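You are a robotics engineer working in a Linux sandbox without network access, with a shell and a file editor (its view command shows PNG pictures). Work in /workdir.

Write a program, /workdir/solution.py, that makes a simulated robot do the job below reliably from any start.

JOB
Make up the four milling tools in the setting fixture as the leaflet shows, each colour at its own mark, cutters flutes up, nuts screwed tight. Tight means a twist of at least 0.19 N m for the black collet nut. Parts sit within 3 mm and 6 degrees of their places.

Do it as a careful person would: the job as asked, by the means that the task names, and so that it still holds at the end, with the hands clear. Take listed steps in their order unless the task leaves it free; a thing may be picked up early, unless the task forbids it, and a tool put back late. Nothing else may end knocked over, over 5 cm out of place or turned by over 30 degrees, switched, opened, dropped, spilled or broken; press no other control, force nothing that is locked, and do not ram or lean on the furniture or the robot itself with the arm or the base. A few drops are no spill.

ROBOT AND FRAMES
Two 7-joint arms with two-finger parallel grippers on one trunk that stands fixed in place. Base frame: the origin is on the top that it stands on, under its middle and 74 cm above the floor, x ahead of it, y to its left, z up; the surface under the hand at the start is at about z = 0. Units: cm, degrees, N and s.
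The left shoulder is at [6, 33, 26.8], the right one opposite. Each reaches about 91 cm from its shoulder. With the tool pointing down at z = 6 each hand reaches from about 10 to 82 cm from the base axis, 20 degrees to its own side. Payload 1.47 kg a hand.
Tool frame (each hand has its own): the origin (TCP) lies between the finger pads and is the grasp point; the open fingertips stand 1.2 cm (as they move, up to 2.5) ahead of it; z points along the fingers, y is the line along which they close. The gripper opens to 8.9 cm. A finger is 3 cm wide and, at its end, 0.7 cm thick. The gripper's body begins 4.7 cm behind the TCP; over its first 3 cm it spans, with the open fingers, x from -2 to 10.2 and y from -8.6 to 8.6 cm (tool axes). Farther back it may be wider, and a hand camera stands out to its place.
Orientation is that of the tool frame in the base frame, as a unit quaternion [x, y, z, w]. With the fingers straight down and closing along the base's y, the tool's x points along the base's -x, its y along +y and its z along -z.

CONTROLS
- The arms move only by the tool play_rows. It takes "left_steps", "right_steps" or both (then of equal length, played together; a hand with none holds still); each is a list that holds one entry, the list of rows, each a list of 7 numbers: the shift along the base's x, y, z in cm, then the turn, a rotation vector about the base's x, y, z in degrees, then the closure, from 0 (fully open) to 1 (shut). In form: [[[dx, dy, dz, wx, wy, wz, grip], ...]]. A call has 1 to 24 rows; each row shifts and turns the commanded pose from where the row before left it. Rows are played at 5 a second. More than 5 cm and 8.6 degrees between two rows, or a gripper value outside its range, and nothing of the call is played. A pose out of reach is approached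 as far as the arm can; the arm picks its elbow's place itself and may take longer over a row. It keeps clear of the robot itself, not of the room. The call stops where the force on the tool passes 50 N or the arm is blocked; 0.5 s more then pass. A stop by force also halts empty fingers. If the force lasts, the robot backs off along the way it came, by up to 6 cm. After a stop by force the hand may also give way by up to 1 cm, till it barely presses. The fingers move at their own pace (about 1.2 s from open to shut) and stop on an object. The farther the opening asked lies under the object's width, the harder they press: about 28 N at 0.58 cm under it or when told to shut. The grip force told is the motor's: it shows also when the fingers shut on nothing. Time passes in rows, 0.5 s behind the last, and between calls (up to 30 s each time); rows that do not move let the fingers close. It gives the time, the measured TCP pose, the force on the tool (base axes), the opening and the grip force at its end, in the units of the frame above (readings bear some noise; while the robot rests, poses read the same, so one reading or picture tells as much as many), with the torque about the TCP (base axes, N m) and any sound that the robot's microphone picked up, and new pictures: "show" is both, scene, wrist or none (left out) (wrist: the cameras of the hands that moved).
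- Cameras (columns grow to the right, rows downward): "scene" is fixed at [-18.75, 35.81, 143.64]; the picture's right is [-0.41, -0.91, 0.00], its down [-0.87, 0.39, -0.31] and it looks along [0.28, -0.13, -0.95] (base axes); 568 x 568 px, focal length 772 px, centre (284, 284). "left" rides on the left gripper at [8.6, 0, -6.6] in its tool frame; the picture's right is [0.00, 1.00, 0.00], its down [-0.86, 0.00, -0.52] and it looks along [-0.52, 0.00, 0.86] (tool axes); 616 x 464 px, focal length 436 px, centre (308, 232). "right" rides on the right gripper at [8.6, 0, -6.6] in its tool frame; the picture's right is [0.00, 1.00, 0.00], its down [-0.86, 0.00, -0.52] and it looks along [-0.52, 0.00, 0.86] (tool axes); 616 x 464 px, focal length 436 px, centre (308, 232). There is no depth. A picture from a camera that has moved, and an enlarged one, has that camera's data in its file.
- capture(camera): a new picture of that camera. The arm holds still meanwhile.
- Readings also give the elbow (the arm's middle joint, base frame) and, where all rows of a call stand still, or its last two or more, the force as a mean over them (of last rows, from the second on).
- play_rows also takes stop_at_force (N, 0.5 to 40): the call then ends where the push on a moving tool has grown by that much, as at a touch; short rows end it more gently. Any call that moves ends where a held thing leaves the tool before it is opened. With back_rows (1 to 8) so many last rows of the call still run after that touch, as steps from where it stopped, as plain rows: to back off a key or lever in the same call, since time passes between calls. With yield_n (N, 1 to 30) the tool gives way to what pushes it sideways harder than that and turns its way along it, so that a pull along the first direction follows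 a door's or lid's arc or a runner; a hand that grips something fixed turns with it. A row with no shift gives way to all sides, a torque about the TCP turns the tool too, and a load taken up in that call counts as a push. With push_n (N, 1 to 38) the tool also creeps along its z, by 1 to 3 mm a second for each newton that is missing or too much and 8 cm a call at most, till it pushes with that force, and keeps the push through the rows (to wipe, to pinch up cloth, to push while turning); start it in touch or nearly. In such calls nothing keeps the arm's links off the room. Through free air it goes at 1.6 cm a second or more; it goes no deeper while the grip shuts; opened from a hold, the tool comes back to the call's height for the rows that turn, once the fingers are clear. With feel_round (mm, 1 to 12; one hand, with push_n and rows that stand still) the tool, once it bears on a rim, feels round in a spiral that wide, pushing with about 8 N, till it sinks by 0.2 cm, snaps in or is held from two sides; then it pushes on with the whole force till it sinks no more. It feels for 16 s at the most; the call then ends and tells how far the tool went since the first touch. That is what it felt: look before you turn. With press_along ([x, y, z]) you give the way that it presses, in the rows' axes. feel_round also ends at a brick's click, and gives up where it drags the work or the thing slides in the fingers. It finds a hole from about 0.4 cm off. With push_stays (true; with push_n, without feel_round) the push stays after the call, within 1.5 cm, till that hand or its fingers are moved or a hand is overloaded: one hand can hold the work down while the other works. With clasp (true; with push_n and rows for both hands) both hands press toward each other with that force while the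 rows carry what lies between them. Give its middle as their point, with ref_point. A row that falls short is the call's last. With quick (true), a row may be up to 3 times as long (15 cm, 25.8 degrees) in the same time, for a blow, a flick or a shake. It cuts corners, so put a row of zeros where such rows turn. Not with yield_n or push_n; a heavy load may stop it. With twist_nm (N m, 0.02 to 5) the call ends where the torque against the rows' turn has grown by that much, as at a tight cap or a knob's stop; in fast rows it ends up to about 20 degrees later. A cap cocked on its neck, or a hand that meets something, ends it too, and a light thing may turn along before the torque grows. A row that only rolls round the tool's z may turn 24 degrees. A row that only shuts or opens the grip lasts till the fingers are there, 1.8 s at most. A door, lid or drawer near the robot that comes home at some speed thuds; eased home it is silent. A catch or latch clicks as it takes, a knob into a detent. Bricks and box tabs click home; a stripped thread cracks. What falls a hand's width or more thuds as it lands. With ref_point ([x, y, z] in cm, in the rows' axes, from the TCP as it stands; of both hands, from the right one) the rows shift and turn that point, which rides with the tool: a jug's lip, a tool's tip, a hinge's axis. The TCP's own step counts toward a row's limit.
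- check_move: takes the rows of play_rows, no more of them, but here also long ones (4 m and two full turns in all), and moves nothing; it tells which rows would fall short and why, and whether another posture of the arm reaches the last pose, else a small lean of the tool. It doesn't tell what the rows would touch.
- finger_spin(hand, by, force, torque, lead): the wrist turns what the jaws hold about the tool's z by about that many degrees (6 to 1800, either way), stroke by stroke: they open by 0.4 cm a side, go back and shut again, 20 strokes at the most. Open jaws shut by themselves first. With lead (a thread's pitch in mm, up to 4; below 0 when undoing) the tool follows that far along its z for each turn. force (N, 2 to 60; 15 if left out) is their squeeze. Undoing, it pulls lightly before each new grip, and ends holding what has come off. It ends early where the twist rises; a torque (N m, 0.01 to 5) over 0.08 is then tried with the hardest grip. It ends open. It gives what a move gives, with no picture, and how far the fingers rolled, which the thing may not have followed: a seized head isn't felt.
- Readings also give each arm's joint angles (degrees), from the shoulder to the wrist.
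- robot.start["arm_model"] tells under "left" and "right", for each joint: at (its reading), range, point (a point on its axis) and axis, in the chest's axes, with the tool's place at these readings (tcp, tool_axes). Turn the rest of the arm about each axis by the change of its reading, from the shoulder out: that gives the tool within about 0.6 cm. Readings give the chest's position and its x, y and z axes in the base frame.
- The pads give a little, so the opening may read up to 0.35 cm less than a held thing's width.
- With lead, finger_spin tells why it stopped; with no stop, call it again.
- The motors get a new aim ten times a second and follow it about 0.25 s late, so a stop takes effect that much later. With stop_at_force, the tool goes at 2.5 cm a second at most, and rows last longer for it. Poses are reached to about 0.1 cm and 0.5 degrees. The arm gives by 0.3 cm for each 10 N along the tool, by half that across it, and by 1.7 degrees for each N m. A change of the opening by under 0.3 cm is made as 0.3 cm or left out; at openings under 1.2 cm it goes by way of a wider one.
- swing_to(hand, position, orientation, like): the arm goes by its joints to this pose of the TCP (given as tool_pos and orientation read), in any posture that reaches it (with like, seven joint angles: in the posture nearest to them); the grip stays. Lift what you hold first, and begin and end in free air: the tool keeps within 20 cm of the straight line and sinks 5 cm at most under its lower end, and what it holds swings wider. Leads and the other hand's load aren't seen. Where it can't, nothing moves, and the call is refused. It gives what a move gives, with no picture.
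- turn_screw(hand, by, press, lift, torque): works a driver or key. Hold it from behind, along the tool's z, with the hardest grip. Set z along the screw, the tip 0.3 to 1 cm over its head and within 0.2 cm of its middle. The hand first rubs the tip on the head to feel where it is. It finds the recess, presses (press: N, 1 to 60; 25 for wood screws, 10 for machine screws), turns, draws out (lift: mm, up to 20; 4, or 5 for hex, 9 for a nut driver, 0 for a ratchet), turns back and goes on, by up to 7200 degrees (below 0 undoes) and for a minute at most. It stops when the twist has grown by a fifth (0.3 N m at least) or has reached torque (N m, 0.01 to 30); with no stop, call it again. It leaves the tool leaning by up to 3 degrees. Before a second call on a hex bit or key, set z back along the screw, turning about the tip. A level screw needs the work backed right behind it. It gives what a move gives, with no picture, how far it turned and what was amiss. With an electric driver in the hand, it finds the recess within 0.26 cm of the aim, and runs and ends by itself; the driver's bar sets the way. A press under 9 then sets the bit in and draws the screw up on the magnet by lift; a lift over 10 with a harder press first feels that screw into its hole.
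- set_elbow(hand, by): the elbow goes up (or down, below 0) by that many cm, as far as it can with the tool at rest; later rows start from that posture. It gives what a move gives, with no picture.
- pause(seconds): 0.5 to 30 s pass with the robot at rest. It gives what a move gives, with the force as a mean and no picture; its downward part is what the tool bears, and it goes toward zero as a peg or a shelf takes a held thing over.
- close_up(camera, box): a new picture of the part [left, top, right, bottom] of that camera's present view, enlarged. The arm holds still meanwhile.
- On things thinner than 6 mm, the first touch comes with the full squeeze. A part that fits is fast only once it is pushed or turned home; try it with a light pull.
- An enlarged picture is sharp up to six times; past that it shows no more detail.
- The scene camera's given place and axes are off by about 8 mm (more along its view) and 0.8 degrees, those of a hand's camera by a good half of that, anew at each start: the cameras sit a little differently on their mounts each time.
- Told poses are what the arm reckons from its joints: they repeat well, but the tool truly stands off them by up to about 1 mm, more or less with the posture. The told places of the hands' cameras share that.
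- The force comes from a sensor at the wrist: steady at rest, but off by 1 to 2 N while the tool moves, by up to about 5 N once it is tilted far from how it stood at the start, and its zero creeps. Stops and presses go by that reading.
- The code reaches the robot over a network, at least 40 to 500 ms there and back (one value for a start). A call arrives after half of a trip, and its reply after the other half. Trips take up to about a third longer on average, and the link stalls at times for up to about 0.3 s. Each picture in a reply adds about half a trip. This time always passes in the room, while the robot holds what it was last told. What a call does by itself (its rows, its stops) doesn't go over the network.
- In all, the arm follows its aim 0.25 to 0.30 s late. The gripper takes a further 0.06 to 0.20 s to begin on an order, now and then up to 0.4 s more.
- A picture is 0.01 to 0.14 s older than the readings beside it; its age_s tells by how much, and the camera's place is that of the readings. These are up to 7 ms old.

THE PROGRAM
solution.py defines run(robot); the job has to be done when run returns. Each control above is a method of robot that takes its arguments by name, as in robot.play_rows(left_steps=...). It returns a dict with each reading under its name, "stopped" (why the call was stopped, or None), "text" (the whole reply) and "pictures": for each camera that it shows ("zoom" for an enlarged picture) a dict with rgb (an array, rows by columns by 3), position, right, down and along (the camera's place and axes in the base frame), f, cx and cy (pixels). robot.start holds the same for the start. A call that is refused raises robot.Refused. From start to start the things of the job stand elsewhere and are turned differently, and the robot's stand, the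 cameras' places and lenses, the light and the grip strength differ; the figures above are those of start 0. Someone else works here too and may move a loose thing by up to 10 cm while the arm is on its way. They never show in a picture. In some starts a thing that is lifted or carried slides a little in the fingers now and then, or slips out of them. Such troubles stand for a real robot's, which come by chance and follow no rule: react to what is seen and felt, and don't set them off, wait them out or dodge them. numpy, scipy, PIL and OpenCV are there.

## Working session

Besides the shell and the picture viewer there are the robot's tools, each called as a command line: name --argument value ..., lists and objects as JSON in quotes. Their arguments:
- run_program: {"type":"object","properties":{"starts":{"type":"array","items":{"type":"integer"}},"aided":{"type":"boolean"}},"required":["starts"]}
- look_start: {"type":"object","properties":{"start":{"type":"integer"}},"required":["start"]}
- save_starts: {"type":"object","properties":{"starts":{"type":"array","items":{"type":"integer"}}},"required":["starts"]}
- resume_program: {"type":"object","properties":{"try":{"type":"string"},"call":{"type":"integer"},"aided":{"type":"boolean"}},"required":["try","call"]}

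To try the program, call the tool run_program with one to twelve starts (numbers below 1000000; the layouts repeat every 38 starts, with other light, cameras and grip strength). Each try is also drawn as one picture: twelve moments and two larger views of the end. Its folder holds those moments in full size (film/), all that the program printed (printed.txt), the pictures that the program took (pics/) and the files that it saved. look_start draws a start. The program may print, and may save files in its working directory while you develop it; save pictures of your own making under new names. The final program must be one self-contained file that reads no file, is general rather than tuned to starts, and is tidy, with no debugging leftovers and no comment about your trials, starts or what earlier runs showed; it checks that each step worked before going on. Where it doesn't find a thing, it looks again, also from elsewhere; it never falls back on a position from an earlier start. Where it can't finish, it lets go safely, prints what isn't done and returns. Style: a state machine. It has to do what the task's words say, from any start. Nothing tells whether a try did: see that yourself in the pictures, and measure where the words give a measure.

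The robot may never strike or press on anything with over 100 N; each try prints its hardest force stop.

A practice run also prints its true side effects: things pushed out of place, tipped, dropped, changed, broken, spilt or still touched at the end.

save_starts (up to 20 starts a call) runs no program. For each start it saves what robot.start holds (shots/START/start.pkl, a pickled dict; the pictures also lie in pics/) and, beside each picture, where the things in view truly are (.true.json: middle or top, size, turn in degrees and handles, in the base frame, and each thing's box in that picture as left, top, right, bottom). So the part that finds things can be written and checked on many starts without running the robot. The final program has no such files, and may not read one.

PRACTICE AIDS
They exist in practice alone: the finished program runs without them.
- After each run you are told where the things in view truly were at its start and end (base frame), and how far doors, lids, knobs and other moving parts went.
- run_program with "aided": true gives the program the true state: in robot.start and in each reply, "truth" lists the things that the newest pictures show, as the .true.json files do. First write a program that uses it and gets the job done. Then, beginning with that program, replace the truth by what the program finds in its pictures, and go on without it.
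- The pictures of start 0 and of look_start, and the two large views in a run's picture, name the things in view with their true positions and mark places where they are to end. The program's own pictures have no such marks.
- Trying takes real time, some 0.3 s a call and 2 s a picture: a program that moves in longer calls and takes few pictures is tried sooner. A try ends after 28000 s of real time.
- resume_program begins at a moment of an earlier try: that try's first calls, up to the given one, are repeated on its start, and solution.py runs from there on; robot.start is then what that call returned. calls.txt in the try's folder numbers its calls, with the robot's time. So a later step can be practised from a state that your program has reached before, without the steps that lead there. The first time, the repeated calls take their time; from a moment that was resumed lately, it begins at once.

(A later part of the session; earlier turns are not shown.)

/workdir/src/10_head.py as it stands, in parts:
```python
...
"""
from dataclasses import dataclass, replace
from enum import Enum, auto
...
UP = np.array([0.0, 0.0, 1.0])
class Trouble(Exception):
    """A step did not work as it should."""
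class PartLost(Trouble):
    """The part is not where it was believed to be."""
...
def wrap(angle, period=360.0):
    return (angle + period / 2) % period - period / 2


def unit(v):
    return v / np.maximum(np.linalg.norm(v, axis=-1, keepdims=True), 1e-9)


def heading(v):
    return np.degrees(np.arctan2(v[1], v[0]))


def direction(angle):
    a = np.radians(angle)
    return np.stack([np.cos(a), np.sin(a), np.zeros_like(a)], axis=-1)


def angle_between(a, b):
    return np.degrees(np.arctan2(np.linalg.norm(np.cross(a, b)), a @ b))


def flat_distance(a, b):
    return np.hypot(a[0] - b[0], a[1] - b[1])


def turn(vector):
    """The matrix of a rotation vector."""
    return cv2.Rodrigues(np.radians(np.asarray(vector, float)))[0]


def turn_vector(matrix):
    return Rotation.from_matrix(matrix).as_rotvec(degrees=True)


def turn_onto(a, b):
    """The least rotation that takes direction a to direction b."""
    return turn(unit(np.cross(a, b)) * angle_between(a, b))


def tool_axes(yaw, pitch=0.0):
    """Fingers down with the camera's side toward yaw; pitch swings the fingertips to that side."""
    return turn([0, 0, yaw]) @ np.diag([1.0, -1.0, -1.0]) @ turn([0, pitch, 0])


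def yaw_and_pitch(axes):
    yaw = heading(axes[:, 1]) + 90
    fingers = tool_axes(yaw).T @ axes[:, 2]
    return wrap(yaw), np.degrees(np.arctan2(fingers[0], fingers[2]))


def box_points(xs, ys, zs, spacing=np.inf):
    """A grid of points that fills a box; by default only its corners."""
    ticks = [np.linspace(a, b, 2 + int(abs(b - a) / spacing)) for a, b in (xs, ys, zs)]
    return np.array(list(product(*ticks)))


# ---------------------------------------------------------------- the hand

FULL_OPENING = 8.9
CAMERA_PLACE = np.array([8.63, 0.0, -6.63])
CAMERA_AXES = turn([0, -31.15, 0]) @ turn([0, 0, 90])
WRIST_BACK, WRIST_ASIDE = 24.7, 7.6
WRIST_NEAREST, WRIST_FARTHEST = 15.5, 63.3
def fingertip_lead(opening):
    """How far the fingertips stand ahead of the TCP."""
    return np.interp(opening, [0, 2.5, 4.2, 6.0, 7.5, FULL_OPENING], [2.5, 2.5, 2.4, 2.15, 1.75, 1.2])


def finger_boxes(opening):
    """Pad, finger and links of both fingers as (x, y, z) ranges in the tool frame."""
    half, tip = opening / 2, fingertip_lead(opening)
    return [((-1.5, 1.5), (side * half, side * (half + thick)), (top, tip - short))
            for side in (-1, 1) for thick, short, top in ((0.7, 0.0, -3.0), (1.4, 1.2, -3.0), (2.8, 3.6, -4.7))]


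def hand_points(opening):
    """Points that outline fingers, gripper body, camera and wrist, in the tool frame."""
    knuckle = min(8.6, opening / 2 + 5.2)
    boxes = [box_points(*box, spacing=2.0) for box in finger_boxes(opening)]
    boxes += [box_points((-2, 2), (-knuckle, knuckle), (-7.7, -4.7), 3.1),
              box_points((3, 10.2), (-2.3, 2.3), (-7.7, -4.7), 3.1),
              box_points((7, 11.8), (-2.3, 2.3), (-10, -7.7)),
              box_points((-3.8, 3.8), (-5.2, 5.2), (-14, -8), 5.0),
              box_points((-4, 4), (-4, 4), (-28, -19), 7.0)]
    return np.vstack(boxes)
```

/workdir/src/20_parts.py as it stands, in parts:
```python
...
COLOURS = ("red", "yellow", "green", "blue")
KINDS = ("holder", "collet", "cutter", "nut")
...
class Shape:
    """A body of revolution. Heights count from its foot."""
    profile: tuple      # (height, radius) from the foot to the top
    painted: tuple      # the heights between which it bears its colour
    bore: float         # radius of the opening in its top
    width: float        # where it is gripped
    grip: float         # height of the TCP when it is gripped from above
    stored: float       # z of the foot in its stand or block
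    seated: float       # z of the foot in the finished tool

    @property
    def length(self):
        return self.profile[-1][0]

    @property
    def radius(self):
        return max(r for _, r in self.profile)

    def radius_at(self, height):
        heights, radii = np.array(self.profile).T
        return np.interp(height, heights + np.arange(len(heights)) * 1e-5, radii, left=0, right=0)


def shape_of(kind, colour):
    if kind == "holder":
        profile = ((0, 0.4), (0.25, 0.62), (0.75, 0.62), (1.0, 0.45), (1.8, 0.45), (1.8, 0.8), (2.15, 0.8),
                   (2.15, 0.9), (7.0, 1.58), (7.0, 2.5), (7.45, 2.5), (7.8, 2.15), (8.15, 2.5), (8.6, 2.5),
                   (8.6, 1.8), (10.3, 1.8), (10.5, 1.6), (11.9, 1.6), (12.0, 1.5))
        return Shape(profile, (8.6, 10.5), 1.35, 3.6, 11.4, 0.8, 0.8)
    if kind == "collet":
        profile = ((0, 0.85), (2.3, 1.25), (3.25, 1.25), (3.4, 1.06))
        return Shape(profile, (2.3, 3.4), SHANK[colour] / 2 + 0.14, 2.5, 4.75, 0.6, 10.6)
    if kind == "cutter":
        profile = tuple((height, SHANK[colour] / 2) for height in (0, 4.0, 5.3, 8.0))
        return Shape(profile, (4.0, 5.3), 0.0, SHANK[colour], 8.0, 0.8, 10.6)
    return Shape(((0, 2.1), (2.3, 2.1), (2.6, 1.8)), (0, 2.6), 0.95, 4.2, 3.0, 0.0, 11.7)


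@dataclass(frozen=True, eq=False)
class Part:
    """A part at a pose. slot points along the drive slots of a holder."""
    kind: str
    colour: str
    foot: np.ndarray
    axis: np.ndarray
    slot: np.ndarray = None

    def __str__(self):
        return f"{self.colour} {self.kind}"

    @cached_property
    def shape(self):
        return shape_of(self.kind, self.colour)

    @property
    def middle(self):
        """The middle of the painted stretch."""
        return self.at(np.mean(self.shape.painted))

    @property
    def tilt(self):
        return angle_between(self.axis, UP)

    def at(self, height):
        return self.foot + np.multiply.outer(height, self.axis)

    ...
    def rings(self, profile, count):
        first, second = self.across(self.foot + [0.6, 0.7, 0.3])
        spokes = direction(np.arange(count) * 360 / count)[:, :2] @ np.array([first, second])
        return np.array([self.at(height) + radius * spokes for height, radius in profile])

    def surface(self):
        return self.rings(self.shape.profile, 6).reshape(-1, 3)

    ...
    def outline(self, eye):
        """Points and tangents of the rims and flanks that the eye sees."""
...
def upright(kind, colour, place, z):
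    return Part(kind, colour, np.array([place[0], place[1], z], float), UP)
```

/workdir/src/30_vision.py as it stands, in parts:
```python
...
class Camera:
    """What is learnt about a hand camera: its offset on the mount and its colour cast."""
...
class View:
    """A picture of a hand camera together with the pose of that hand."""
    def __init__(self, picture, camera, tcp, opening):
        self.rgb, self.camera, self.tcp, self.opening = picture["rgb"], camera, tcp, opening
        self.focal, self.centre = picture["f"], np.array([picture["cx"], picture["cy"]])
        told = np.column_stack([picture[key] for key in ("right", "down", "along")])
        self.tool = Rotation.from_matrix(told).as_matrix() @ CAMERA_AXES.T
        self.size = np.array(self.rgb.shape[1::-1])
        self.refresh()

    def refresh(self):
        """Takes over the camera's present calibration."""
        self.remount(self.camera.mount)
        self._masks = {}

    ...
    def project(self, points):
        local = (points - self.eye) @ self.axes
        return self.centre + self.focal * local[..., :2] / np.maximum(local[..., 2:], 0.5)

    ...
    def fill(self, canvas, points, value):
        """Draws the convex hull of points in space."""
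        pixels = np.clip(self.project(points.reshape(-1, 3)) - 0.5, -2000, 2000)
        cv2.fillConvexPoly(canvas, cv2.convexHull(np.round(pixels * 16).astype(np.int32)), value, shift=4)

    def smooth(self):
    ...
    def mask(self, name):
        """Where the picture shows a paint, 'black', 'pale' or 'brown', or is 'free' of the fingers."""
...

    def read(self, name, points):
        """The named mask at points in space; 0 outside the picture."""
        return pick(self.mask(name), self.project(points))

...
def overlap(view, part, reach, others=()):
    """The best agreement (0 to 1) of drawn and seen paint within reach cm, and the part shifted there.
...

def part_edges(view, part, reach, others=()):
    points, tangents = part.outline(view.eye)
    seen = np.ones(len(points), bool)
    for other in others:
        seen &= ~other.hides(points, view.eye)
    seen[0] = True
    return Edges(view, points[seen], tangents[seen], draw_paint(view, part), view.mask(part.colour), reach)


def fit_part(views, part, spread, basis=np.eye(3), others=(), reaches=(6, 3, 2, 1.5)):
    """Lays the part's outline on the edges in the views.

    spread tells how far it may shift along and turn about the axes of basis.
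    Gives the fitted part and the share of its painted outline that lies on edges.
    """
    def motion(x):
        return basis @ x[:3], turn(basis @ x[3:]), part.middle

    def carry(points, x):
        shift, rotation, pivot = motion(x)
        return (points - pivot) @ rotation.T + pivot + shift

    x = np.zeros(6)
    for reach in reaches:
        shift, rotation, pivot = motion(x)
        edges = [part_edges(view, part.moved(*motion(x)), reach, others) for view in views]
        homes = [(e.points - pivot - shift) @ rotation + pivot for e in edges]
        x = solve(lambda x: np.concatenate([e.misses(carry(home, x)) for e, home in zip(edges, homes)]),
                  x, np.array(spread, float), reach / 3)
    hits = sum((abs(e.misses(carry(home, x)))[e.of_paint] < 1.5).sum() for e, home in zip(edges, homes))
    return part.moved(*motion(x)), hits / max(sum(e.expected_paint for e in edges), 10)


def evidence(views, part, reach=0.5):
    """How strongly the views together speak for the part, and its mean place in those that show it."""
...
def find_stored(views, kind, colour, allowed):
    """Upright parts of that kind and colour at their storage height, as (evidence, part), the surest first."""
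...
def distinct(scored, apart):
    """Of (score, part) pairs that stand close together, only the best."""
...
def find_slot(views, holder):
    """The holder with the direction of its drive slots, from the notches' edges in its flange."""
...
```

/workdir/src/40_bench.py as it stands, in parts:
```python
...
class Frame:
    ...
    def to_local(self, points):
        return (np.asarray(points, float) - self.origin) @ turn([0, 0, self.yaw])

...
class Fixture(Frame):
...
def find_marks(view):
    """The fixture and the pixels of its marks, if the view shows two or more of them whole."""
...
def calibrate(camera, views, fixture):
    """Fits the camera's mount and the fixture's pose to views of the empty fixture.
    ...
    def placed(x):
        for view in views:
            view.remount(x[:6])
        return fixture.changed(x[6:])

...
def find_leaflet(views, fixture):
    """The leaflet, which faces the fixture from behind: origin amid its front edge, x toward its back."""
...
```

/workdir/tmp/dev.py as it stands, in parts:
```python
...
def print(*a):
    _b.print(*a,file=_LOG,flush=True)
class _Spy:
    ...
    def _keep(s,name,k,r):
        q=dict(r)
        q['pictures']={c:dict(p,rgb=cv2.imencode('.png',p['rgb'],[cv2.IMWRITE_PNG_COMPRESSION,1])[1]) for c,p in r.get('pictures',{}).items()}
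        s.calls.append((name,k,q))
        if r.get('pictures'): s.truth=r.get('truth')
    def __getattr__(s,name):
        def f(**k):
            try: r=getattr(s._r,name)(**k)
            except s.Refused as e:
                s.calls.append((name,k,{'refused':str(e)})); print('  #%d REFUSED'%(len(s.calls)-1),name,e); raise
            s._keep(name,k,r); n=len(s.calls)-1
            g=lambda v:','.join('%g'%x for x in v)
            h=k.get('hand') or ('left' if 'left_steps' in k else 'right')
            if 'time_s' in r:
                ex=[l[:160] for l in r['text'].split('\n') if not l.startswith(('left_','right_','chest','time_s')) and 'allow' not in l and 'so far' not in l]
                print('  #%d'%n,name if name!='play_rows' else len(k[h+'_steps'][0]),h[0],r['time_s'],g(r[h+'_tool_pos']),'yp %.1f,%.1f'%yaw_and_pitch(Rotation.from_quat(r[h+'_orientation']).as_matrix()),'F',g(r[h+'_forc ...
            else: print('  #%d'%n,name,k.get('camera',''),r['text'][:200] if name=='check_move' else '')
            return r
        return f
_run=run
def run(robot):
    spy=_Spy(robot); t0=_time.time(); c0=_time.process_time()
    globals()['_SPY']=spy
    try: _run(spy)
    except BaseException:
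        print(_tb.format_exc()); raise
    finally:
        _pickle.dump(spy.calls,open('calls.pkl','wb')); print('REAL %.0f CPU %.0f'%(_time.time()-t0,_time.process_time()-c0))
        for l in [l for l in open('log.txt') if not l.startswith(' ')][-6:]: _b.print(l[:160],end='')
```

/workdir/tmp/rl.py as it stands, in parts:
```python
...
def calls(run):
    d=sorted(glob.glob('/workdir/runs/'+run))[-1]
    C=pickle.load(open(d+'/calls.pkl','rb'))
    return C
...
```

View /workdir/tmp/m.jpg

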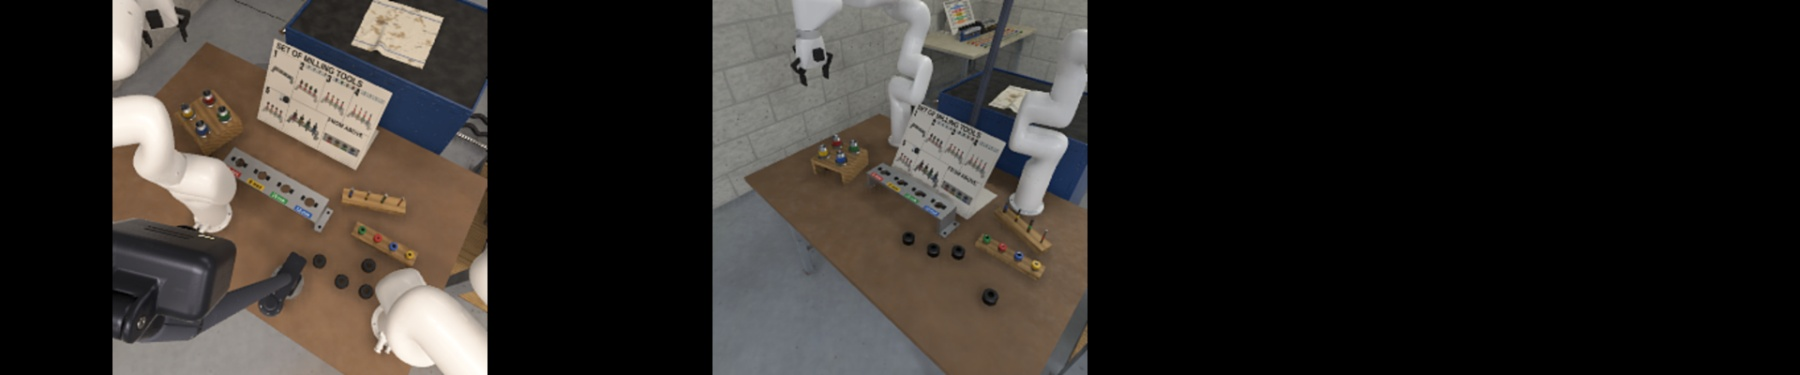

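```bash
cd /workdir && python3 - <<'E'
import re
p='src/10_head.py'; s=open(p).read()
i=s.index('def hand_points'); s=s[:i]+'''def hand_boxes(opening):
    """The fingers' boxes, and then those of gripper body, camera and wrist."""
    knuckle = min(8.6, opening / 2 + 5.2)
    return finger_boxes(opening) + [
        ((-2, 2), (-knuckle, knuckle), (-7.7, -4.7)), ((2, 6), (-2.3, 2.3), (-7.7, -4.7)),
        ((6, 10.2), (-2.3, 2.3), (-7.7, -4.7)), ((7, 11.8), (-2.3, 2.3), (-12, -7.7)),
        ((-3.8, 3.8), (-5.2, 5.2), (-14, -7.7)), ((-4, 4), (-4, 4), (-21, -14)), ((-5, 5), (-5, 5), (-29, -21))]


def clearances(pose, boxes, obstacles):
    """How far each box of the hand stays from the bench and from the obstacles, each a post up to its point."""
    boxes = np.array(boxes, float)
    centres, halves = pose.position + boxes.mean(axis=2) @ pose.axes.T, np.ptp(boxes, axis=2) / 2
    gaps = centres[:, 2] - halves @ abs(pose.axes[2])
    low, high = centres.min(axis=0) - 10, centres.max(axis=0) + [10, 10, np.inf]
    near = obstacles[((obstacles > low) & (obstacles < high)).all(axis=1)]
    offsets = np.minimum(near - centres[:, None], [np.inf, np.inf, 0.0])
    outside = np.maximum(abs(offsets @ pose.axes) - halves[:, None], 0)
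    return np.minimum(gaps, np.sqrt((outside ** 2).sum(axis=2).min(axis=1, initial=100.0)))
'''
s=s.replace('''# ---------------------------------------------------------------- the hand
''','''@dataclass(frozen=True, eq=False)
class Pose:
    """The place and the axes of a tool frame."""
    position: np.ndarray
    axes: np.ndarray

    def raised(self, by):
        return Pose(self.position + by * UP, self.axes)

    def no_lower_than(self, z):
        return self.raised(max(z - self.position[2], 0))

    def moved(self, shift=0.0, rotation=np.eye(3), pivot=np.zeros(3)):
        return Pose(rotation @ (self.position - pivot) + pivot + shift, rotation @ self.axes)

    def to_base(self, part):
        return part.moved(self.position, self.axes)

    def to_tool(self, part):
        return part.moved(-self.position, self.axes.T, self.position)


# ---------------------------------------------------------------- the hand
''')
s=s.replace("from dataclasses import","from copy import copy\nfrom dataclasses import")
open(p,'w').write(s)

p='src/20_parts.py'; s=open(p).read()
s=s.replace('''    seated: float       # z of the foot in the finished tool
''','''    rack: float         # z of the top of that stand or block
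    seated: float       # z of the foot in the finished tool
    entry: float        # z of the top of what it goes into or over
''')
s=s.replace("11.4, 0.8, 0.8)","11.4, 0.8, 7.8, 0.8, 9.0)").replace("4.75, 0.6, 10.6)","4.6, 0.6, 1.8, 10.6, 12.8)").replace("8.0, 0.8, 10.6)","8.0, 0.8, 2.8, 10.6, 14.0)").replace("3.0, 0.0, 11.7)","3.2, 0.0, 0.0, 11.7, 18.6)")
open(p,'w').write(s)

p='src/30_vision.py'; s=open(p).read()
s=s.replace('''        self.rgb, self.camera, self.tcp, self.opening = picture["rgb"], camera, tcp, opening
''','''        self.rgb, self.camera, self.opening = picture["rgb"], camera, opening
''').replace('''        self.tool = Rotation.from_matrix(told).as_matrix() @ CAMERA_AXES.T
''','''        self.pose = Pose(tcp, Rotation.from_matrix(told).as_matrix() @ CAMERA_AXES.T)
''').replace("self.tcp","self.pose.position").replace("self.tool","self.pose.axes")
s=s.replace('''    def read(self, name, points):''','''    def without(self, bodies):
        """This view, blind to where it shows the given clouds of points."""
        blinded, rest = copy(self), self.mask("free").copy()
        for points in bodies:
            self.fill(rest, points, 0)
        blinded._masks = {name: mask & rest for name, mask in self._masks.items()}
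        return blinded

    def read(self, name, points):''')
s=s.replace('''        pixels = np.clip(self.project(points.reshape(-1, 3)) - 0.5, -2000, 2000)
        cv2.fillConvexPoly(canvas, cv2.convexHull(np.round(pixels * 16).astype(np.int32)), value, shift=4)
''','''        points = points[(points - self.eye) @ self.axes[:, 2] > 2.0]
        if len(points):
            pixels = np.round((self.project(points) - 0.5) * 16).astype(np.int32)
            cv2.fillConvexPoly(canvas, cv2.convexHull(pixels), value, shift=4)
''')
s=s.replace('''def part_edges(view, part, reach, others=()):
    points, tangents = part.outline(view.eye)
    seen = np.ones(len(points), bool)
''','''def part_edges(view, part, reach, others, floor):
    points, tangents = part.outline(view.eye)
    seen = points[:, 2] > floor - 0.1
''').replace("others=(), reaches=(6, 3, 2, 1.5)):","others=(), floor=-1.0, reaches=(6, 3, 2, 1.5)):").replace("reach, others) for view in views]\n        homes","reach, others, floor) for view in views]\n        homes")
s=s.replace('''    spread tells how far it may shift along and turn about the axes of basis.
''','''    spread tells how far it may shift along and turn about the axes of basis.
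    The others may hide some of it, and what lies under z = floor is not seen.
''')
open(p,'w').write(s)
E
cat > src/50_stock.py <<'E'


# ---------------------------------------------------------------- what stands on the bench

ARM_BASES = np.array([[6.0, 33.0, 0.0], [6.0, -33.0, 0.0]])
POLE = np.zeros(3)
SURE = {"holder": 0.35, "collet": 0.35, "cutter": 0.15, "nut": 0.45}


def circle(centre, radius, z):
    count = int(4 * radius) + 6
    return np.array([centre[0], centre[1], z]) + radius * direction(np.arange(count) * 360 / count)


def cloud(part):
    """Points all over the part's surface."""
    shape = part.shape
    heights = np.append(np.arange(0.5, shape.length, 1.5), shape.length - 0.3)
    return part.rings([*shape.profile[-1:], *zip(heights, shape.radius_at(heights))], 10).reshape(-1, 3)


class Bench:
    """What is believed to stand where."""

    def __init__(self):
        self.fixture = self.leaflet = None
        self.loose = []                             # parts that wait for their turn
        self.fitted = {}                            # (kind, station's colour) -> part
        self.racks = {kind: [] for kind in KINDS}   # patches of the stand and the blocks

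    def furniture(self):
        """Clouds of points for the feet of the robot, the fixture and the leaflet."""
        clouds = [circle(base, 6.5, 2.0) for base in ARM_BASES] + [circle(POLE, 5.2, 4.0)]
        if self.fixture:
            clouds.append(self.fixture.to_base(box_points(*PLATE, (0, 0), 1.8)[::2]))
        if self.leaflet:
            run, across, _ = box_points((0, SHEET_RUN), (-SHEET_WIDTH / 2, SHEET_WIDTH / 2), (0, 0), 1.8)[::2].T
            clouds.append(self.leaflet.to_base(np.column_stack([run, across, run * SHEET_HEIGHT / SHEET_RUN])))
        return clouds

    def obstacles(self, but=()):
        parts = [cloud(part) for part in (*self.loose, *self.fitted.values()) if part not in but]
        return np.vstack(self.furniture() + parts + sum(self.racks.values(), []))

    def stack(self, colour):
        return [self.fitted[kind, colour] for kind in KINDS if (kind, colour) in self.fitted]

    def open_ground(self, place):
        """Whether a loose part could stand there."""
        if not (-12 < place[0] < 80 and abs(place[1]) < 88) or flat_distance(place, POLE) < 6.5:
            return False
        x, y, _ = self.leaflet.to_local(place)
        under_leaflet = 1 < x < SHEET_RUN and abs(y) < SHEET_WIDTH / 2 - 1
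        return not under_leaflet and all(flat_distance(place, base) > 7 for base in ARM_BASES)

    def unexplained(self, views, kind):
        """The views without what is known not to be a loose part of that kind."""
        bodies = self.furniture() + [cloud(part) for part in self.fitted.values()]
        bodies += [cloud(part) for part in self.loose if part.kind != kind]
        return [view.without(bodies) for view in views]

    def take_stock(self, views, kind):
        """Finds the parts of a kind that stand ready, and forgets those that the views show to be gone."""
        views = self.unexplained(views, kind)
        wanted = [colour for colour in COLOURS if (kind, colour) not in self.fitted]
        for colour, count in [("black", len(wanted))] if kind == "nut" else [(colour, 1) for colour in wanted]:
            known = [part for part in self.loose if (part.kind, part.colour) == (kind, colour)]
            scored = [pair for pair in find_stored(views, kind, colour, self.open_ground) if pair[0] > SURE[kind]]
            scored += [(SURE[kind], part) for part in known if evidence(views, part)[0] >= 0]
            self.loose = [part for part in self.loose if part not in known]
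            self.loose += [part for _, part in distinct(scored, 3.0)[:count]]
        if kind == "holder":
            self.loose = [find_slot(views, part)[0] if part.kind == kind and part.slot is None else part
                          for part in self.loose]
        self.mark_racks(kind)

    def mark_racks(self, kind):
        radii = {"holder": (3.2, 5.4), "collet": (2.0, 3.3), "cutter": (1.6, 3.3), "nut": ()}[kind]
        self.racks[kind] = [circle(part.foot, radius, part.shape.rack)
                            for part in self.loose if part.kind == kind for radius in radii]

    def update(self, old, new):
        self.loose = [new if part is old else part for part in self.loose]
        return new
E
cat > src/60_arm.py <<'E'


# ---------------------------------------------------------------- the arms

HIGH = 38.0             # a height of the TCP that clears everything on the bench
TRAVEL_GAP = 2.2
MOST_ROLL = 158.0
STILL = [0.0] * 6


class Link:
    """The robot and its latest readings."""

    def __init__(self, robot):
        self.robot, self.latest = robot, robot.start


class Arm:
    """One arm. Its roll is the yaw of the tool counted from the direction in which the arm reaches out."""

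    def __init__(self, link, name):
        self.link, self.name, self.side = link, name, 1 if name == "left" else -1
        self.base, other_base = ARM_BASES[::self.side]
        self.shoulder = self.base + link.latest["chest position"][2] * UP
        self.posts = np.vstack([circle(self.base, 6.0, 99), circle(other_base, 8.0, 99), circle(POLE, 3.0, 99)])
        self.camera, self.opening = Camera(), FULL_OPENING
        self.fixture = None     # the fixture as this arm reckons it
        self.held = None        # the part in the fingers, in the tool frame

    def reading(self, name):
        return np.array(self.link.latest[f"{self.name}_{name}"], float)

    @property
    def pose(self):
        return Pose(self.reading("tool_pos"), Rotation.from_quat(self.reading("orientation")).as_matrix())

    @property
    def width(self):
        return float(self.reading("width"))

    @property
    def stopped(self):
        return self.link.latest["stopped"]

    def azimuth(self, place):
        return heading(place - self.base)

    def polar(self, pose=None):
        """Radius, azimuth, height, roll and pitch of a pose; by default of the present one."""
        roll = 0.0
        if pose is None:
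            joints = self.reading("joint angles")
            pose, roll = self.pose, self.side * joints[6]
        (yaw, pitch), azimuth = yaw_and_pitch(pose.axes), self.azimuth(pose.position)
        return np.array([flat_distance(pose.position, self.base), azimuth, pose.position[2],
                         roll + wrap(yaw - azimuth - roll), pitch])

    def from_polar(self, radius, azimuth, height, roll, pitch):
        return Pose(self.base + radius * direction(azimuth) + height * UP, tool_axes(azimuth + roll, pitch))

    def strain(self, pose):
        """A cost that grows toward the limits of reach and roll, and is infinite beyond them."""
        fingers = pose.axes[:, 2]
        back = pose.position - WRIST_BACK * fingers
        aside = unit(np.cross(fingers, direction(self.azimuth(back) + 90)))
        stretch = np.linalg.norm(back - WRIST_ASIDE * aside - self.shoulder)
        spare = min(stretch - WRIST_NEAREST, WRIST_FARTHEST - stretch)
        roll = angle_between(aside, pose.axes[:, 0])
        if spare < 0 or roll > MOST_ROLL:
            return np.inf
        reach = back - self.base
        along = np.clip((POLE - self.base)[:2] @ reach[:2] / (reach[:2] @ reach[:2]), 0, 1)
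        by_pole = flat_distance(self.base + along * reach, POLE)
        return max(2.0 - spare, 0) ** 2 + 1.5 * (roll / MOST_ROLL) ** 6 + max(11 - by_pole, 0) ** 2 / 2

    def cost(self, pose, opening, obstacles):
        """The strain of a pose together with a cost for each part of the hand that comes close to something."""
        strain = self.strain(pose)
        if strain == np.inf:
            return strain
        gaps = clearances(pose, hand_boxes(opening), np.vstack([obstacles, self.posts]))
        liked = np.where(np.arange(len(gaps)) < len(finger_boxes(opening)), 1.2, 3.0)
        return np.inf if gaps.min() < 0.1 else strain + 4 * (np.maximum(1 - gaps / liked, 0) ** 3).sum()

    def route(self, goal, obstacles, start=None, held=None):
        """Poses that lead up, round the shoulder and over the obstacles, and down to the goal."""
        first, last = self.polar(start), self.polar(goal)
        radius, azimuth, height, roll, pitch = last - first
        length = np.linalg.norm([radius, height, np.radians(azimuth) * max(first[0], last[0])])
        count = int(max(length / 4.6, np.hypot(azimuth + roll, pitch) / 8.2)) + 2
        way = [self.from_polar(*polar) for polar in np.linspace(first, last, count)]
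        boxes, floor = hand_boxes(FULL_OPENING), min(first[2], last[2])
        if held:
            boxes = hand_boxes(held.shape.width) + [tuple(zip(cloud(held).min(axis=0), cloud(held).max(axis=0)))]
        for pose in way:
            while clearances(pose.no_lower_than(floor), boxes, obstacles).min() < TRAVEL_GAP:
                floor += 0.5
        way = [pose.no_lower_than(floor) for pose in way]
        return way[int(floor <= first[2]):len(way) - int(floor <= last[2])] + [goal]

    def steps(self, poses):
        """Shift and turn from each pose to the next, beginning at the present one."""
        return [np.concatenate([b.position - a.position, turn_vector(b.axes @ a.axes.T)])
                for a, b in zip([self.pose, *poses], poses)]

    def arguments(self, rows):
        closure = 1 - self.opening / FULL_OPENING
        return {f"{self.name}_steps": [[[*map(float, row), float(closure)] for row in rows]]}

    def can_follow(self, poses):
        try:
            return "fall short" not in self.link.robot.check_move(**self.arguments(self.steps(poses)))["text"]
        except self.link.robot.Refused:
            return False

    def play(self, rows, look=False, **options):
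        """Plays the rows till one is stopped. With look it gives a view from where they end."""
        rows = list(rows) + [STILL] * (2 if look else 0)
        while rows:
            now, rows = rows[:24], rows[24:]
            show = "wrist" if look and not rows else "none"
            self.link.latest = self.link.robot.play_rows(**self.arguments(now), show=show, **options)
            if self.stopped:
                return None
        if look:
            return View(self.link.latest["pictures"][self.name], self.camera, self.reading("tool_pos"), self.width)
        return None

    def follow(self, poses, stride=4.8, **options):
        rows = []
        for step in self.steps(poses):
            count = int(max(np.linalg.norm(step[:3]) / stride, np.linalg.norm(step[3:]) / 8.5)) + 1
            rows += [step / count] * count
        return self.play(rows, **options)

    def go(self, *poses, **options):
        """Follows the poses and makes sure of the arrival, with the held part."""
        view = self.follow(poses, **options)
        reason = self.stopped
        self.check_hold()
        miss = self.steps(poses[-1:])[0]
        if reason or np.linalg.norm(miss[:3]) > 0.7 or np.linalg.norm(miss[3:]) > 3:
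            raise Trouble(f"the {self.name} hand did not get there: {reason or 'out of reach'}")
        return view

    def check_hold(self):
        if self.held and self.stopped:
            self.play([STILL] * 2)
        if self.held and self.width < 0.6 * self.held.shape.width:
            part, self.held = self.held, None
            raise PartLost(f"the {part} has left the fingers")

    def grip(self, opening, look=False):
        self.opening = opening
        return self.play([STILL], look=look)

    def roll_by(self, angle, pace=23.5, **options):
        """Turns the upright tool about its own axis; gives the angle through which it went."""
        count, before = int(abs(angle) / pace) + 1, self.polar()[3]
        self.play([[0, 0, 0, 0, 0, angle / count]] * count, **options)
        return self.polar()[3] - before

    def parking(self):
        return self.from_polar(38.0, 50.0 * self.side, HIGH, -20.0 * self.side, 0.0)


def vantage(target, distance, yaw, pitch=0.0):
    """The pose from which the hand's camera looks at the target."""
    axes = tool_axes(yaw, pitch)
    return Pose(target - axes @ (CAMERA_PLACE + distance * CAMERA_AXES[:, 2]), axes)
E
cat > src/70_plan.py <<'E'


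# ---------------------------------------------------------------- planning a transfer

THREAD_DEPTH, THREAD_PITCH = 0.45, 0.15
HOVER = 1.3             # of a held part's foot over the entry


@dataclass(frozen=True, eq=False)
class Plan:
    """Which arm takes a part, and how its hand is turned where it takes it and where it fits it."""
    arm: Arm
    pitch: float
    take_yaw: float
    fit_yaw: float


def ready_opening(part):
    return part.shape.width + 2.0


def grasp_pose(part, yaw, pitch):
    """The pose in which the ends of the pads hold an upright part; pitched, they reach no lower."""
    axes, lead, slant = tool_axes(yaw, pitch), fingertip_lead(part.shape.width), np.radians(abs(pitch))
    pinch = part.at(part.shape.grip - lead + 0.8 * np.cos(slant) + 1.5 * np.sin(slant))
    return Pose(pinch - (lead - 0.8) * axes[:, 2], axes)


def rise_over(part):
    """How far the hand rises from its grasp till the fingertips are well over the part."""
    return part.shape.length - part.shape.grip + fingertip_lead(part.shape.width) + 2.8


def lift_out(part):
    """How far a part is lifted to be free of its stand or block."""
    return part.shape.rack - part.shape.stored + 1.5


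def seat(fixture, part, colour):
    """The part as it lies when it has been put in at that colour's station; a nut then rests on the thread."""
    hole = fixture.hole(colour)
    height = part.shape.seated - PLATE_TOP + (THREAD_DEPTH if part.kind == "nut" else 0.0)
    return upright(part.kind, part.colour, hole, hole[2] + height)


def plunge(seated):
    """How far the hand goes down from hovering to seating."""
    return seated.shape.entry + HOVER - seated.foot[2]


def plans(arms, bench, part, colour, busy):
    """The ways to take the part to its station, the best first."""
    obstacles, opening = bench.obstacles(but=(part, *bench.stack(colour))), ready_opening(part)
    yaws = np.arange(0.0, 360.0, 15.0)
    take_yaws = yaws + (heading(part.slot) if part.kind == "holder" else 0.0)
    fit_yaws = yaws + bench.fixture.yaw + 90
    found = []
    for pitch in (0, -10, 10, -20, 20, -30, 30, 40):
        if len(found) > 5 and sorted(cost for cost, _ in found)[5] < 0.1 * abs(pitch):
            break
        for arm in arms:
            def costs(placed, angles, rise):
                poses = [grasp_pose(placed, yaw, pitch) for yaw in angles]
                return (np.array([arm.cost(pose, opening, obstacles) + arm.strain(pose.raised(rise)) / 2 for pose in poses]),
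                        wrap(angles - arm.azimuth(placed.foot)))

            seated = seat(arm.fixture, part, colour)
            take, take_rolls = costs(part, take_yaws, max(rise_over(part), lift_out(part)))
            if take.min() == np.inf:
                continue
            fit, fit_rolls = costs(seated, fit_yaws, plunge(seated) + 2)
            fit += 0.8 * np.maximum(np.cos(np.radians(fit_yaws - bench.fixture.yaw)), 0)     # the mark would lie behind it
            total = take[:, None] + fit + abs(take_rolls[:, None] - fit_rolls) / 300 + 0.1 * abs(pitch) + (arm is not busy)
            if part.kind == "holder":
                total += np.where((yaws[:, None] - yaws) % 180 == 0, abs(wrap(yaws, 180)) / 60, np.inf)
            for row in np.argsort(total.min(axis=1))[:4]:
                if total[row].min() < np.inf:
                    found.append((total[row].min(), Plan(arm, pitch, take_yaws[row], fit_yaws[total[row].argmin()])))
    return [plan for _, plan in sorted(found, key=lambda pair: pair[0])]


def rehearsal(plan, bench, part, colour):
    """A few poses along the whole way of the plan, for the robot to check."""
    def thinned(poses):
        return [poses[i] for i in sorted({*np.linspace(0, max(len(poses) - 2, 0), 9).astype(int), len(poses) - 1})]

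    arm, seated = plan.arm, seat(plan.arm.fixture, part, colour)
    take, fit = grasp_pose(part, plan.take_yaw, plan.pitch), grasp_pose(seated, plan.fit_yaw, plan.pitch)
    there = arm.route(take.raised(rise_over(part)), bench.obstacles())
    across = arm.route(fit.raised(plunge(seated)), bench.obstacles(but=(part,)), take, take.to_tool(part))
    return [*thinned(there), take, *thinned(across), fit]


def bring(pose, held, goal):
    """The pose next to the given one in which the held part lies as the goal does."""
    part = pose.to_base(held)
    rotation = turn_onto(part.axis, goal.axis)
    if goal.slot is not None:
        rotation = turn(UP * wrap(heading(goal.slot) - heading(rotation @ part.slot), 180)) @ rotation
    return pose.moved(goal.foot - part.foot, rotation, part.foot)


def free_sweep(arm, bench, colour):
    """The cost and the widest range of roll in which this arm can turn the nut of that station."""
    nut = seat(arm.fixture, bench.fitted["nut", colour], colour)
    obstacles, rolls = bench.obstacles(but=bench.stack(colour)), np.arange(-140.0, 141.0, 10.0)
    poses = [grasp_pose(nut, arm.azimuth(nut.foot) + roll, 0.0).raised(-THREAD_DEPTH) for roll in rolls]
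    boxes, tall = hand_boxes(nut.shape.width + 1), np.vstack([arm.posts, *bench.furniture()])
    free = [clearances(pose, boxes, obstacles).min() > 0.4 and clearances(pose, boxes, tall).min() > 2.5 for pose in poses]
    spans = [(low, high) for low, high in combinations(range(len(rolls)), 2) if all(free[low:high + 1])]
    low, high = max(spans, key=lambda span: span[1] - span[0], default=(0, 0))
    middle = poses[(low + high) // 2]
    cost = arm.strain(middle) + arm.strain(middle.raised(8.0)) + (30 / (high - low) if high - low > 5 else np.inf)
    return cost, rolls[low], rolls[high]
E
cat > src/80_job.py <<'E'


# ---------------------------------------------------------------- the state machine

TIGHT = 0.28            # the twist that a nut has to bear; the job asks for 0.19
MOST_TROUBLES = 6       # with one part


class State(Enum):
    SURVEY = auto()
    CHOOSE = auto()
    SEARCH = auto()
    APPROACH = auto()
    GRASP = auto()
    CARRY = auto()
    INSERT = auto()
    RELEASE = auto()
    SCREW = auto()
    RECOVER = auto()
    FINISH = auto()
    DONE = auto()


class Job:
    """Each state is the method of that name; it gives the next state."""

    def __init__(self, robot):
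        link = Link(robot)
        self.arms = [Arm(link, "left"), Arm(link, "right")]
        self.arm = self.arms[0]         # the one at work; the other is parked
        self.bench = Bench()
        self.tight, self.troubles = set(), {}
        self.kind = self.colour = None  # the step at hand
        self.part = self.plan = self.view = self.last_seen = None

    # ------------------------------------------------------------ moving and looking

    def travel(self, goal, **options):
        return self.arm.go(*self.arm.route(goal, self.bench.obstacles(), held=self.arm.held), **options)

    def use(self, arm):
        if arm is not self.arm:
            self.travel(self.arm.parking())
            self.arm = arm

    def look_around(self, target, distance, rolls, pitch=0.0):
        """Views of the target from those sides that the arm at work can get to."""
        arm, views = self.arm, []
        arm.opening = FULL_OPENING
        for roll in sorted(rolls, reverse=bool(arm.polar()[3] > 0)):
            pose = vantage(target, distance, arm.azimuth(target) + roll, pitch)
            if arm.cost(pose, FULL_OPENING, self.bench.obstacles()) < 2:
                views.append(self.travel(pose, look=True))
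        return views

    def find_fixture(self):
        for x, y in product((33.0, 48.0), (0.0, 25.0, -15.0)):
            fixture, _ = find_marks(self.travel(Pose(np.array([x, y, HIGH]), tool_axes(0.0, 12.0)), look=True))
            if fixture:
                return fixture
        raise Trouble("the fixture was not found")

    def calibrate_arm(self, views):
        arm, fixture = self.arm, self.bench.fixture
        for distance in (21.0, 26.0):
            views = views + self.look_around(fixture.origin, distance, (-110, 0, 110))
            arm.fixture, share = calibrate(arm.camera, views, fixture)
            print(" calibration", arm.name, arm.fixture, share, arm.camera.mount.round(2), arm.camera.gains.round(2))  # DEV
            if share > 0.5:
                return
        raise Trouble(f"the {arm.name} camera does not show the fixture clearly")

    def locate(self, views, reach):
        """Takes the true place of the part at hand from close views."""
        part = self.part
        agreement, guess = overlap(views[-1], part, reach)
        found, share = fit_part(views, guess, (0.5, 0.5, 0.04, 0.3, 0.3, 0.01), floor=part.shape.rack)
        print(" locate", part, agreement, share, (found.foot - part.foot).round(2), round(found.tilt, 1))  # DEV
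        if agreement is None or agreement < 0.4 or share < 0.35:
            self.bench.loose.remove(part)
            raise PartLost(f"the {part} is no longer where it was")
        if part.kind == "holder":
            found, _ = find_slot(views, found)
        self.part = self.bench.update(part, found)

    def goal(self):
        goal = seat(self.arm.fixture, self.part, self.colour)
        return replace(goal, slot=direction(self.arm.fixture.yaw + 90)) if self.kind == "holder" else goal

    def candidates(self):
        return [part for part in self.bench.loose if part.kind == self.kind and part.colour in (self.colour, "black")]

    # ------------------------------------------------------------ the states

    def survey(self):
        """Finds fixture, leaflet and parts, and calibrates both cameras."""
        for self.arm in sorted(self.arms, key=lambda arm: -arm.side * arm.pose.position[1]):
            self.arm.go(self.arm.pose.no_lower_than(HIGH))
            self.travel(self.arm.parking())
        bench, views, far = self.bench, [], {}
        self.arm = self.arms[0]
        bench.fixture = self.find_fixture()
        for arm in self.arms:
            self.use(arm)
            far[arm] = [self.travel(vantage(bench.fixture.origin, 40.0, 0.0, 10.0), look=True)]
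            side = np.array([34.0, bench.fixture.origin[1] + 35.0 * arm.side, 0.0])
            views += far[arm] + self.look_around(side, 48.0, (-120, -40, 40, 120))
        bench.leaflet, _ = find_leaflet(views, bench.fixture)
        for arm in reversed(self.arms):
            self.use(arm)
            self.calibrate_arm(far[arm])
        for view in views:
            view.refresh()
        bench.fixture = self.arm.fixture
        bench.leaflet, _ = find_leaflet(views, bench.fixture)
        for kind in KINDS:
            bench.take_stock(views, kind)
        return State.CHOOSE

    def choose(self):
        """Takes up the next step of the leaflet that is still open."""
        fitted = self.bench.fitted
        for self.kind, self.colour in product(KINDS, COLOURS):
            step = self.kind, self.colour
            if self.troubles.get(step, 0) >= MOST_TROUBLES or len(self.bench.stack(self.colour)) < KINDS.index(self.kind):
                continue
            if step not in fitted:
                return State.APPROACH if self.candidates() else State.SEARCH
            if self.kind == "nut" and self.colour not in self.tight:
                return State.SCREW
        return State.FINISH

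    def search(self):
        """Looks for the part, first where it was last and then all over the bench."""
        spots = [np.array([x, self.bench.fixture.origin[1] + y, 0.0]) for x in (22, 46) for y in (-45, -20, 20, 45)]
        if self.last_seen is not None:
            spots = sorted([self.last_seen * [1, 1, 0], *spots], key=lambda spot: flat_distance(spot, self.last_seen))
        for spot in spots:
            self.use(min(self.arms, key=lambda arm: abs(flat_distance(spot, arm.base) - 36) - 10 * (arm is self.arm)))
            self.bench.take_stock(self.look_around(spot, 40.0, (-80, 0, 80)), self.kind)
            if self.candidates():
                return State.APPROACH
        self.troubles[self.kind, self.colour] = MOST_TROUBLES
        raise Trouble("the part is nowhere to be seen")

    def approach(self):
        """Plans the transfer, goes over the part and looks at it."""
        hole = self.bench.fixture.hole(self.colour)
        self.part = min(self.candidates(), key=lambda part: flat_distance(part.foot, hole))
        self.last_seen = self.part.middle
        for self.plan in plans(self.arms, self.bench, self.part, self.colour, self.arm)[:30]:
            self.use(self.plan.arm)
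            if self.arm.can_follow(rehearsal(self.plan, self.bench, self.part, self.colour)):
                break
        else:
            raise Trouble(f"no hand can take the {self.part} to its place")
        print(" plan", self.part, self.part.foot.round(2), self.arm.name, self.plan.pitch, self.plan.take_yaw, self.plan.fit_yaw)  # DEV
        self.arm.opening = ready_opening(self.part)
        over = grasp_pose(self.part, self.plan.take_yaw, self.plan.pitch).raised(rise_over(self.part))
        self.view = self.travel(over, look=True)
        self.locate([self.view], 2.0)
        return State.GRASP

    def grasp(self):
        arm, plan = self.arm, self.plan
        pose = grasp_pose(self.part, plan.take_yaw, plan.pitch)
        arm.go(pose.raised(rise_over(self.part) - 2.0))
        self.locate([self.view, arm.go(pose, stride=0.5, stop_at_force=8, look=True)], 0.5)
        arm.go(grasp_pose(self.part, plan.take_yaw, plan.pitch))
        self.view = arm.grip(0.0, look=True)
        if self.view is None or abs(arm.width - self.part.shape.width) > 0.35:
            raise Trouble(f"the fingers did not close on the {self.part}")
        arm.held = self.view.pose.to_tool(self.part)
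        self.bench.loose.remove(self.part)
        arm.go(arm.pose.raised(lift_out(self.part)), stride=1.2)
        return State.CARRY

    def carry(self):
        goal = self.goal()
        pose = bring(grasp_pose(goal, self.plan.fit_yaw, self.plan.pitch), self.arm.held, goal)
        self.view = self.travel(pose.raised(plunge(goal)), look=True)
        return State.INSERT

    def insert(self):
        arm, goal = self.arm, self.goal()

        def lower(height):
            arm.follow([bring(arm.pose, arm.held, goal).raised(height)], stride=0.4, stop_at_force=6)
            return proud()

        def proud():
            arm.check_hold()
            return arm.pose.to_base(arm.held).foot[2] - goal.foot[2]

        lower(plunge(goal) - HOVER + 0.6)
        lower(plunge(goal) - HOVER + 0.3)
        if lower(-0.3) > 0.25:
            arm.play([STILL] * 3, push_n=6, feel_round=4, press_along=[0, 0, -1])
            lower(-0.3)
        print(" proud", proud())  # DEV
        if proud() > 0.25:
            raise Trouble(f"the {self.part} does not go home")
        return State.RELEASE

    def release(self):
        arm, goal = self.arm, self.goal()
        arm.held = None
        arm.grip(ready_opening(goal))
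        self.bench.fitted[self.kind, self.colour] = goal
        top = max(part.at(part.shape.length)[2] for part in self.bench.stack(self.colour))
        self.view = arm.go(arm.pose.no_lower_than(top + 5.5), stride=2.0, look=True)
        return State.CHOOSE

    def screw(self):
        """Turns the nut on, stroke by stroke, till it bears the twist."""
        sweeps = {arm: free_sweep(arm, self.bench, self.colour) for arm in self.arms}
        self.use(min(self.arms, key=lambda arm: sweeps[arm][0] + (arm is not self.arm)))
        arm, (_, low, high) = self.arm, sweeps[self.arm]
        nut, turned = seat(arm.fixture, self.bench.fitted["nut", self.colour], self.colour), 0.0

        def on_nut(roll):
            sunk = min(turned / 360 * THREAD_PITCH, THREAD_DEPTH)
            return grasp_pose(nut, arm.azimuth(nut.foot) + roll, 0.0).raised(-sunk)

        def stroke(start, angle, **options):
            arm.roll_by(start - arm.polar()[3])
            arm.go(on_nut(start))
            zero = arm.reading("ft_torque")[2]
            arm.grip(0.0)
            if abs(arm.width - nut.shape.width) > 0.35:
                raise Trouble("the fingers did not close on the nut")
            went = -arm.roll_by(-angle, push_n=3, **options)
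            ended, twist = arm.stopped, arm.reading("ft_torque")[2] - zero
            arm.grip(nut.shape.width + 1.0)
            print(" stroke", round(went), round(twist, 2))  # DEV
            return went, ended, twist

        arm.opening = ready_opening(nut)
        self.travel(on_nut(high).raised(8.0))
        arm.go(on_nut(high), stride=0.5, stop_at_force=8)
        twist = 0.0
        while twist < TIGHT:
            if turned > 2200:
                raise Trouble("the nut turns without getting tight")
            went, ended, _ = stroke(high, high - low, twist_nm=0.15)
            turned += max(went, 60)
            if ended:
                went, ended, twist = stroke(max(arm.polar()[3], low + 50), 50, pace=3.0, twist_nm=TIGHT + 0.05)
        arm.grip(ready_opening(nut), look=True)
        self.view = arm.go(arm.pose.raised(9.0), stride=2.0, look=True)
        self.tight.add(self.colour)
        return State.CHOOSE

    def recover(self):
        """Frees the hand after a step that went wrong."""
        arm = self.arm
        self.last_seen = arm.pose.position
        if arm.held:
            home = bring(grasp_pose(self.part, self.plan.take_yaw, self.plan.pitch), arm.held, replace(self.part, slot=None))
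            self.travel(home.raised(lift_out(self.part)))
            arm.follow([home], stride=0.4, stop_at_force=6)
            arm.held = None
            self.bench.loose.append(self.part)
        arm.grip(min(arm.width + 2.0, FULL_OPENING), look=True)
        arm.go(arm.pose.no_lower_than(24.0), stride=2.0)
        return State.CHOOSE

    def finish(self):
        self.travel(self.arm.parking())
        return State.DONE

    def after(self, state, trouble):
        """The state that follows on a trouble."""
        print(f"{state.name.lower()}, {self.colour} {self.kind}: {trouble}")
        step = self.kind, self.colour
        self.troubles[step] = self.troubles.get(step, 0) + 1
        if state is State.FINISH:
            return State.DONE
        if state is State.SURVEY or self.troubles[step] > MOST_TROUBLES + 2:
            return State.FINISH
        return State.RECOVER

    def report(self):
        undone = [f"{colour} {kind} not fitted" for kind, colour in product(KINDS, COLOURS)
                  if (kind, colour) not in self.bench.fitted]
        undone += [f"{colour} nut not tight" for colour in COLOURS if colour not in self.tight]
        print("Not done: " + ", ".join(undone) if undone else "All four tools are made up.")


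def run(robot):
    job, state = Job(robot), State.SURVEY
    while state is not State.DONE:
        try:
            print(" STATE", state.name, job.kind, job.colour)  # DEV
            state = getattr(job, state.name.lower())()
        except (Trouble, robot.Refused) as trouble:
            state = job.after(state, trouble)
    job.report()
E
cat > tmp/build.sh <<'E'
#!/bin/bash
# build.sh final | dev [extra patch files]
cd /workdir
if [ "$1" = final ]; then cat src/*.py | grep -v '# DEV$' > solution.py
else shift; cat src/*.py tmp/dev.py "$@" > solution.py; fi
python3 -m py_compile solution.py && wc -l solution.py; rm -rf __pycache__
E
chmod +x tmp/build.sh
python3 - <<'E'
p='/workdir/tmp/dev.py'; s=open(p).read()
s=s.replace('''        if r.get('pictures'): s.truth=r.get('truth')
''','''        if r.get('pictures'): s.truth=r.get('truth')
        j=globals().get('_JOB')
        if j:
            tp=lambda p:p and (p.kind,p.colour,p.foot,p.axis,p.slot)
            q['ctx']=dict(state=[f.name for f in _tb.extract_stack() if f.name.upper() in State.__members__ or f.name in('calibrate_arm','find_fixture')],kind=j.kind,colour=j.colour,arm=j.arm.name,part=tp(j.part),held=tp(j.arm.held),fitted={k:tp(p) for k,p in j.bench.fitted.items()},loose=[tp(p) for p in j.bench.loose])
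''').replace('''_run=run
''','''_init=Job.__init__
def _init2(s,r): _init(s,r); globals()['_JOB']=s
Job.__init__=_init2
_run=run
''').replace('''        _pickle.dump(spy.calls''','''        fr=lambda f:f and (f.origin,f.yaw)
        spy.calls[0][2]['cal']=dict({a.name:(a.camera.mount,a.camera.gains,fr(a.fixture)) for a in _JOB.arms},leaflet=fr(_JOB.bench.leaflet))
        _pickle.dump(spy.calls''')
open(p,'w').write(s)
E
cat > tmp/p_survey.py <<'E'
def _choose(s):
    for p in s.bench.loose: print(' loose',p,p.foot.round(2))
    return State.DONE
Job.choose=_choose
Job.report=lambda s:None
E
tmp/build.sh dev tmp/p_survey.py
```

```text
1484 solution.py
```

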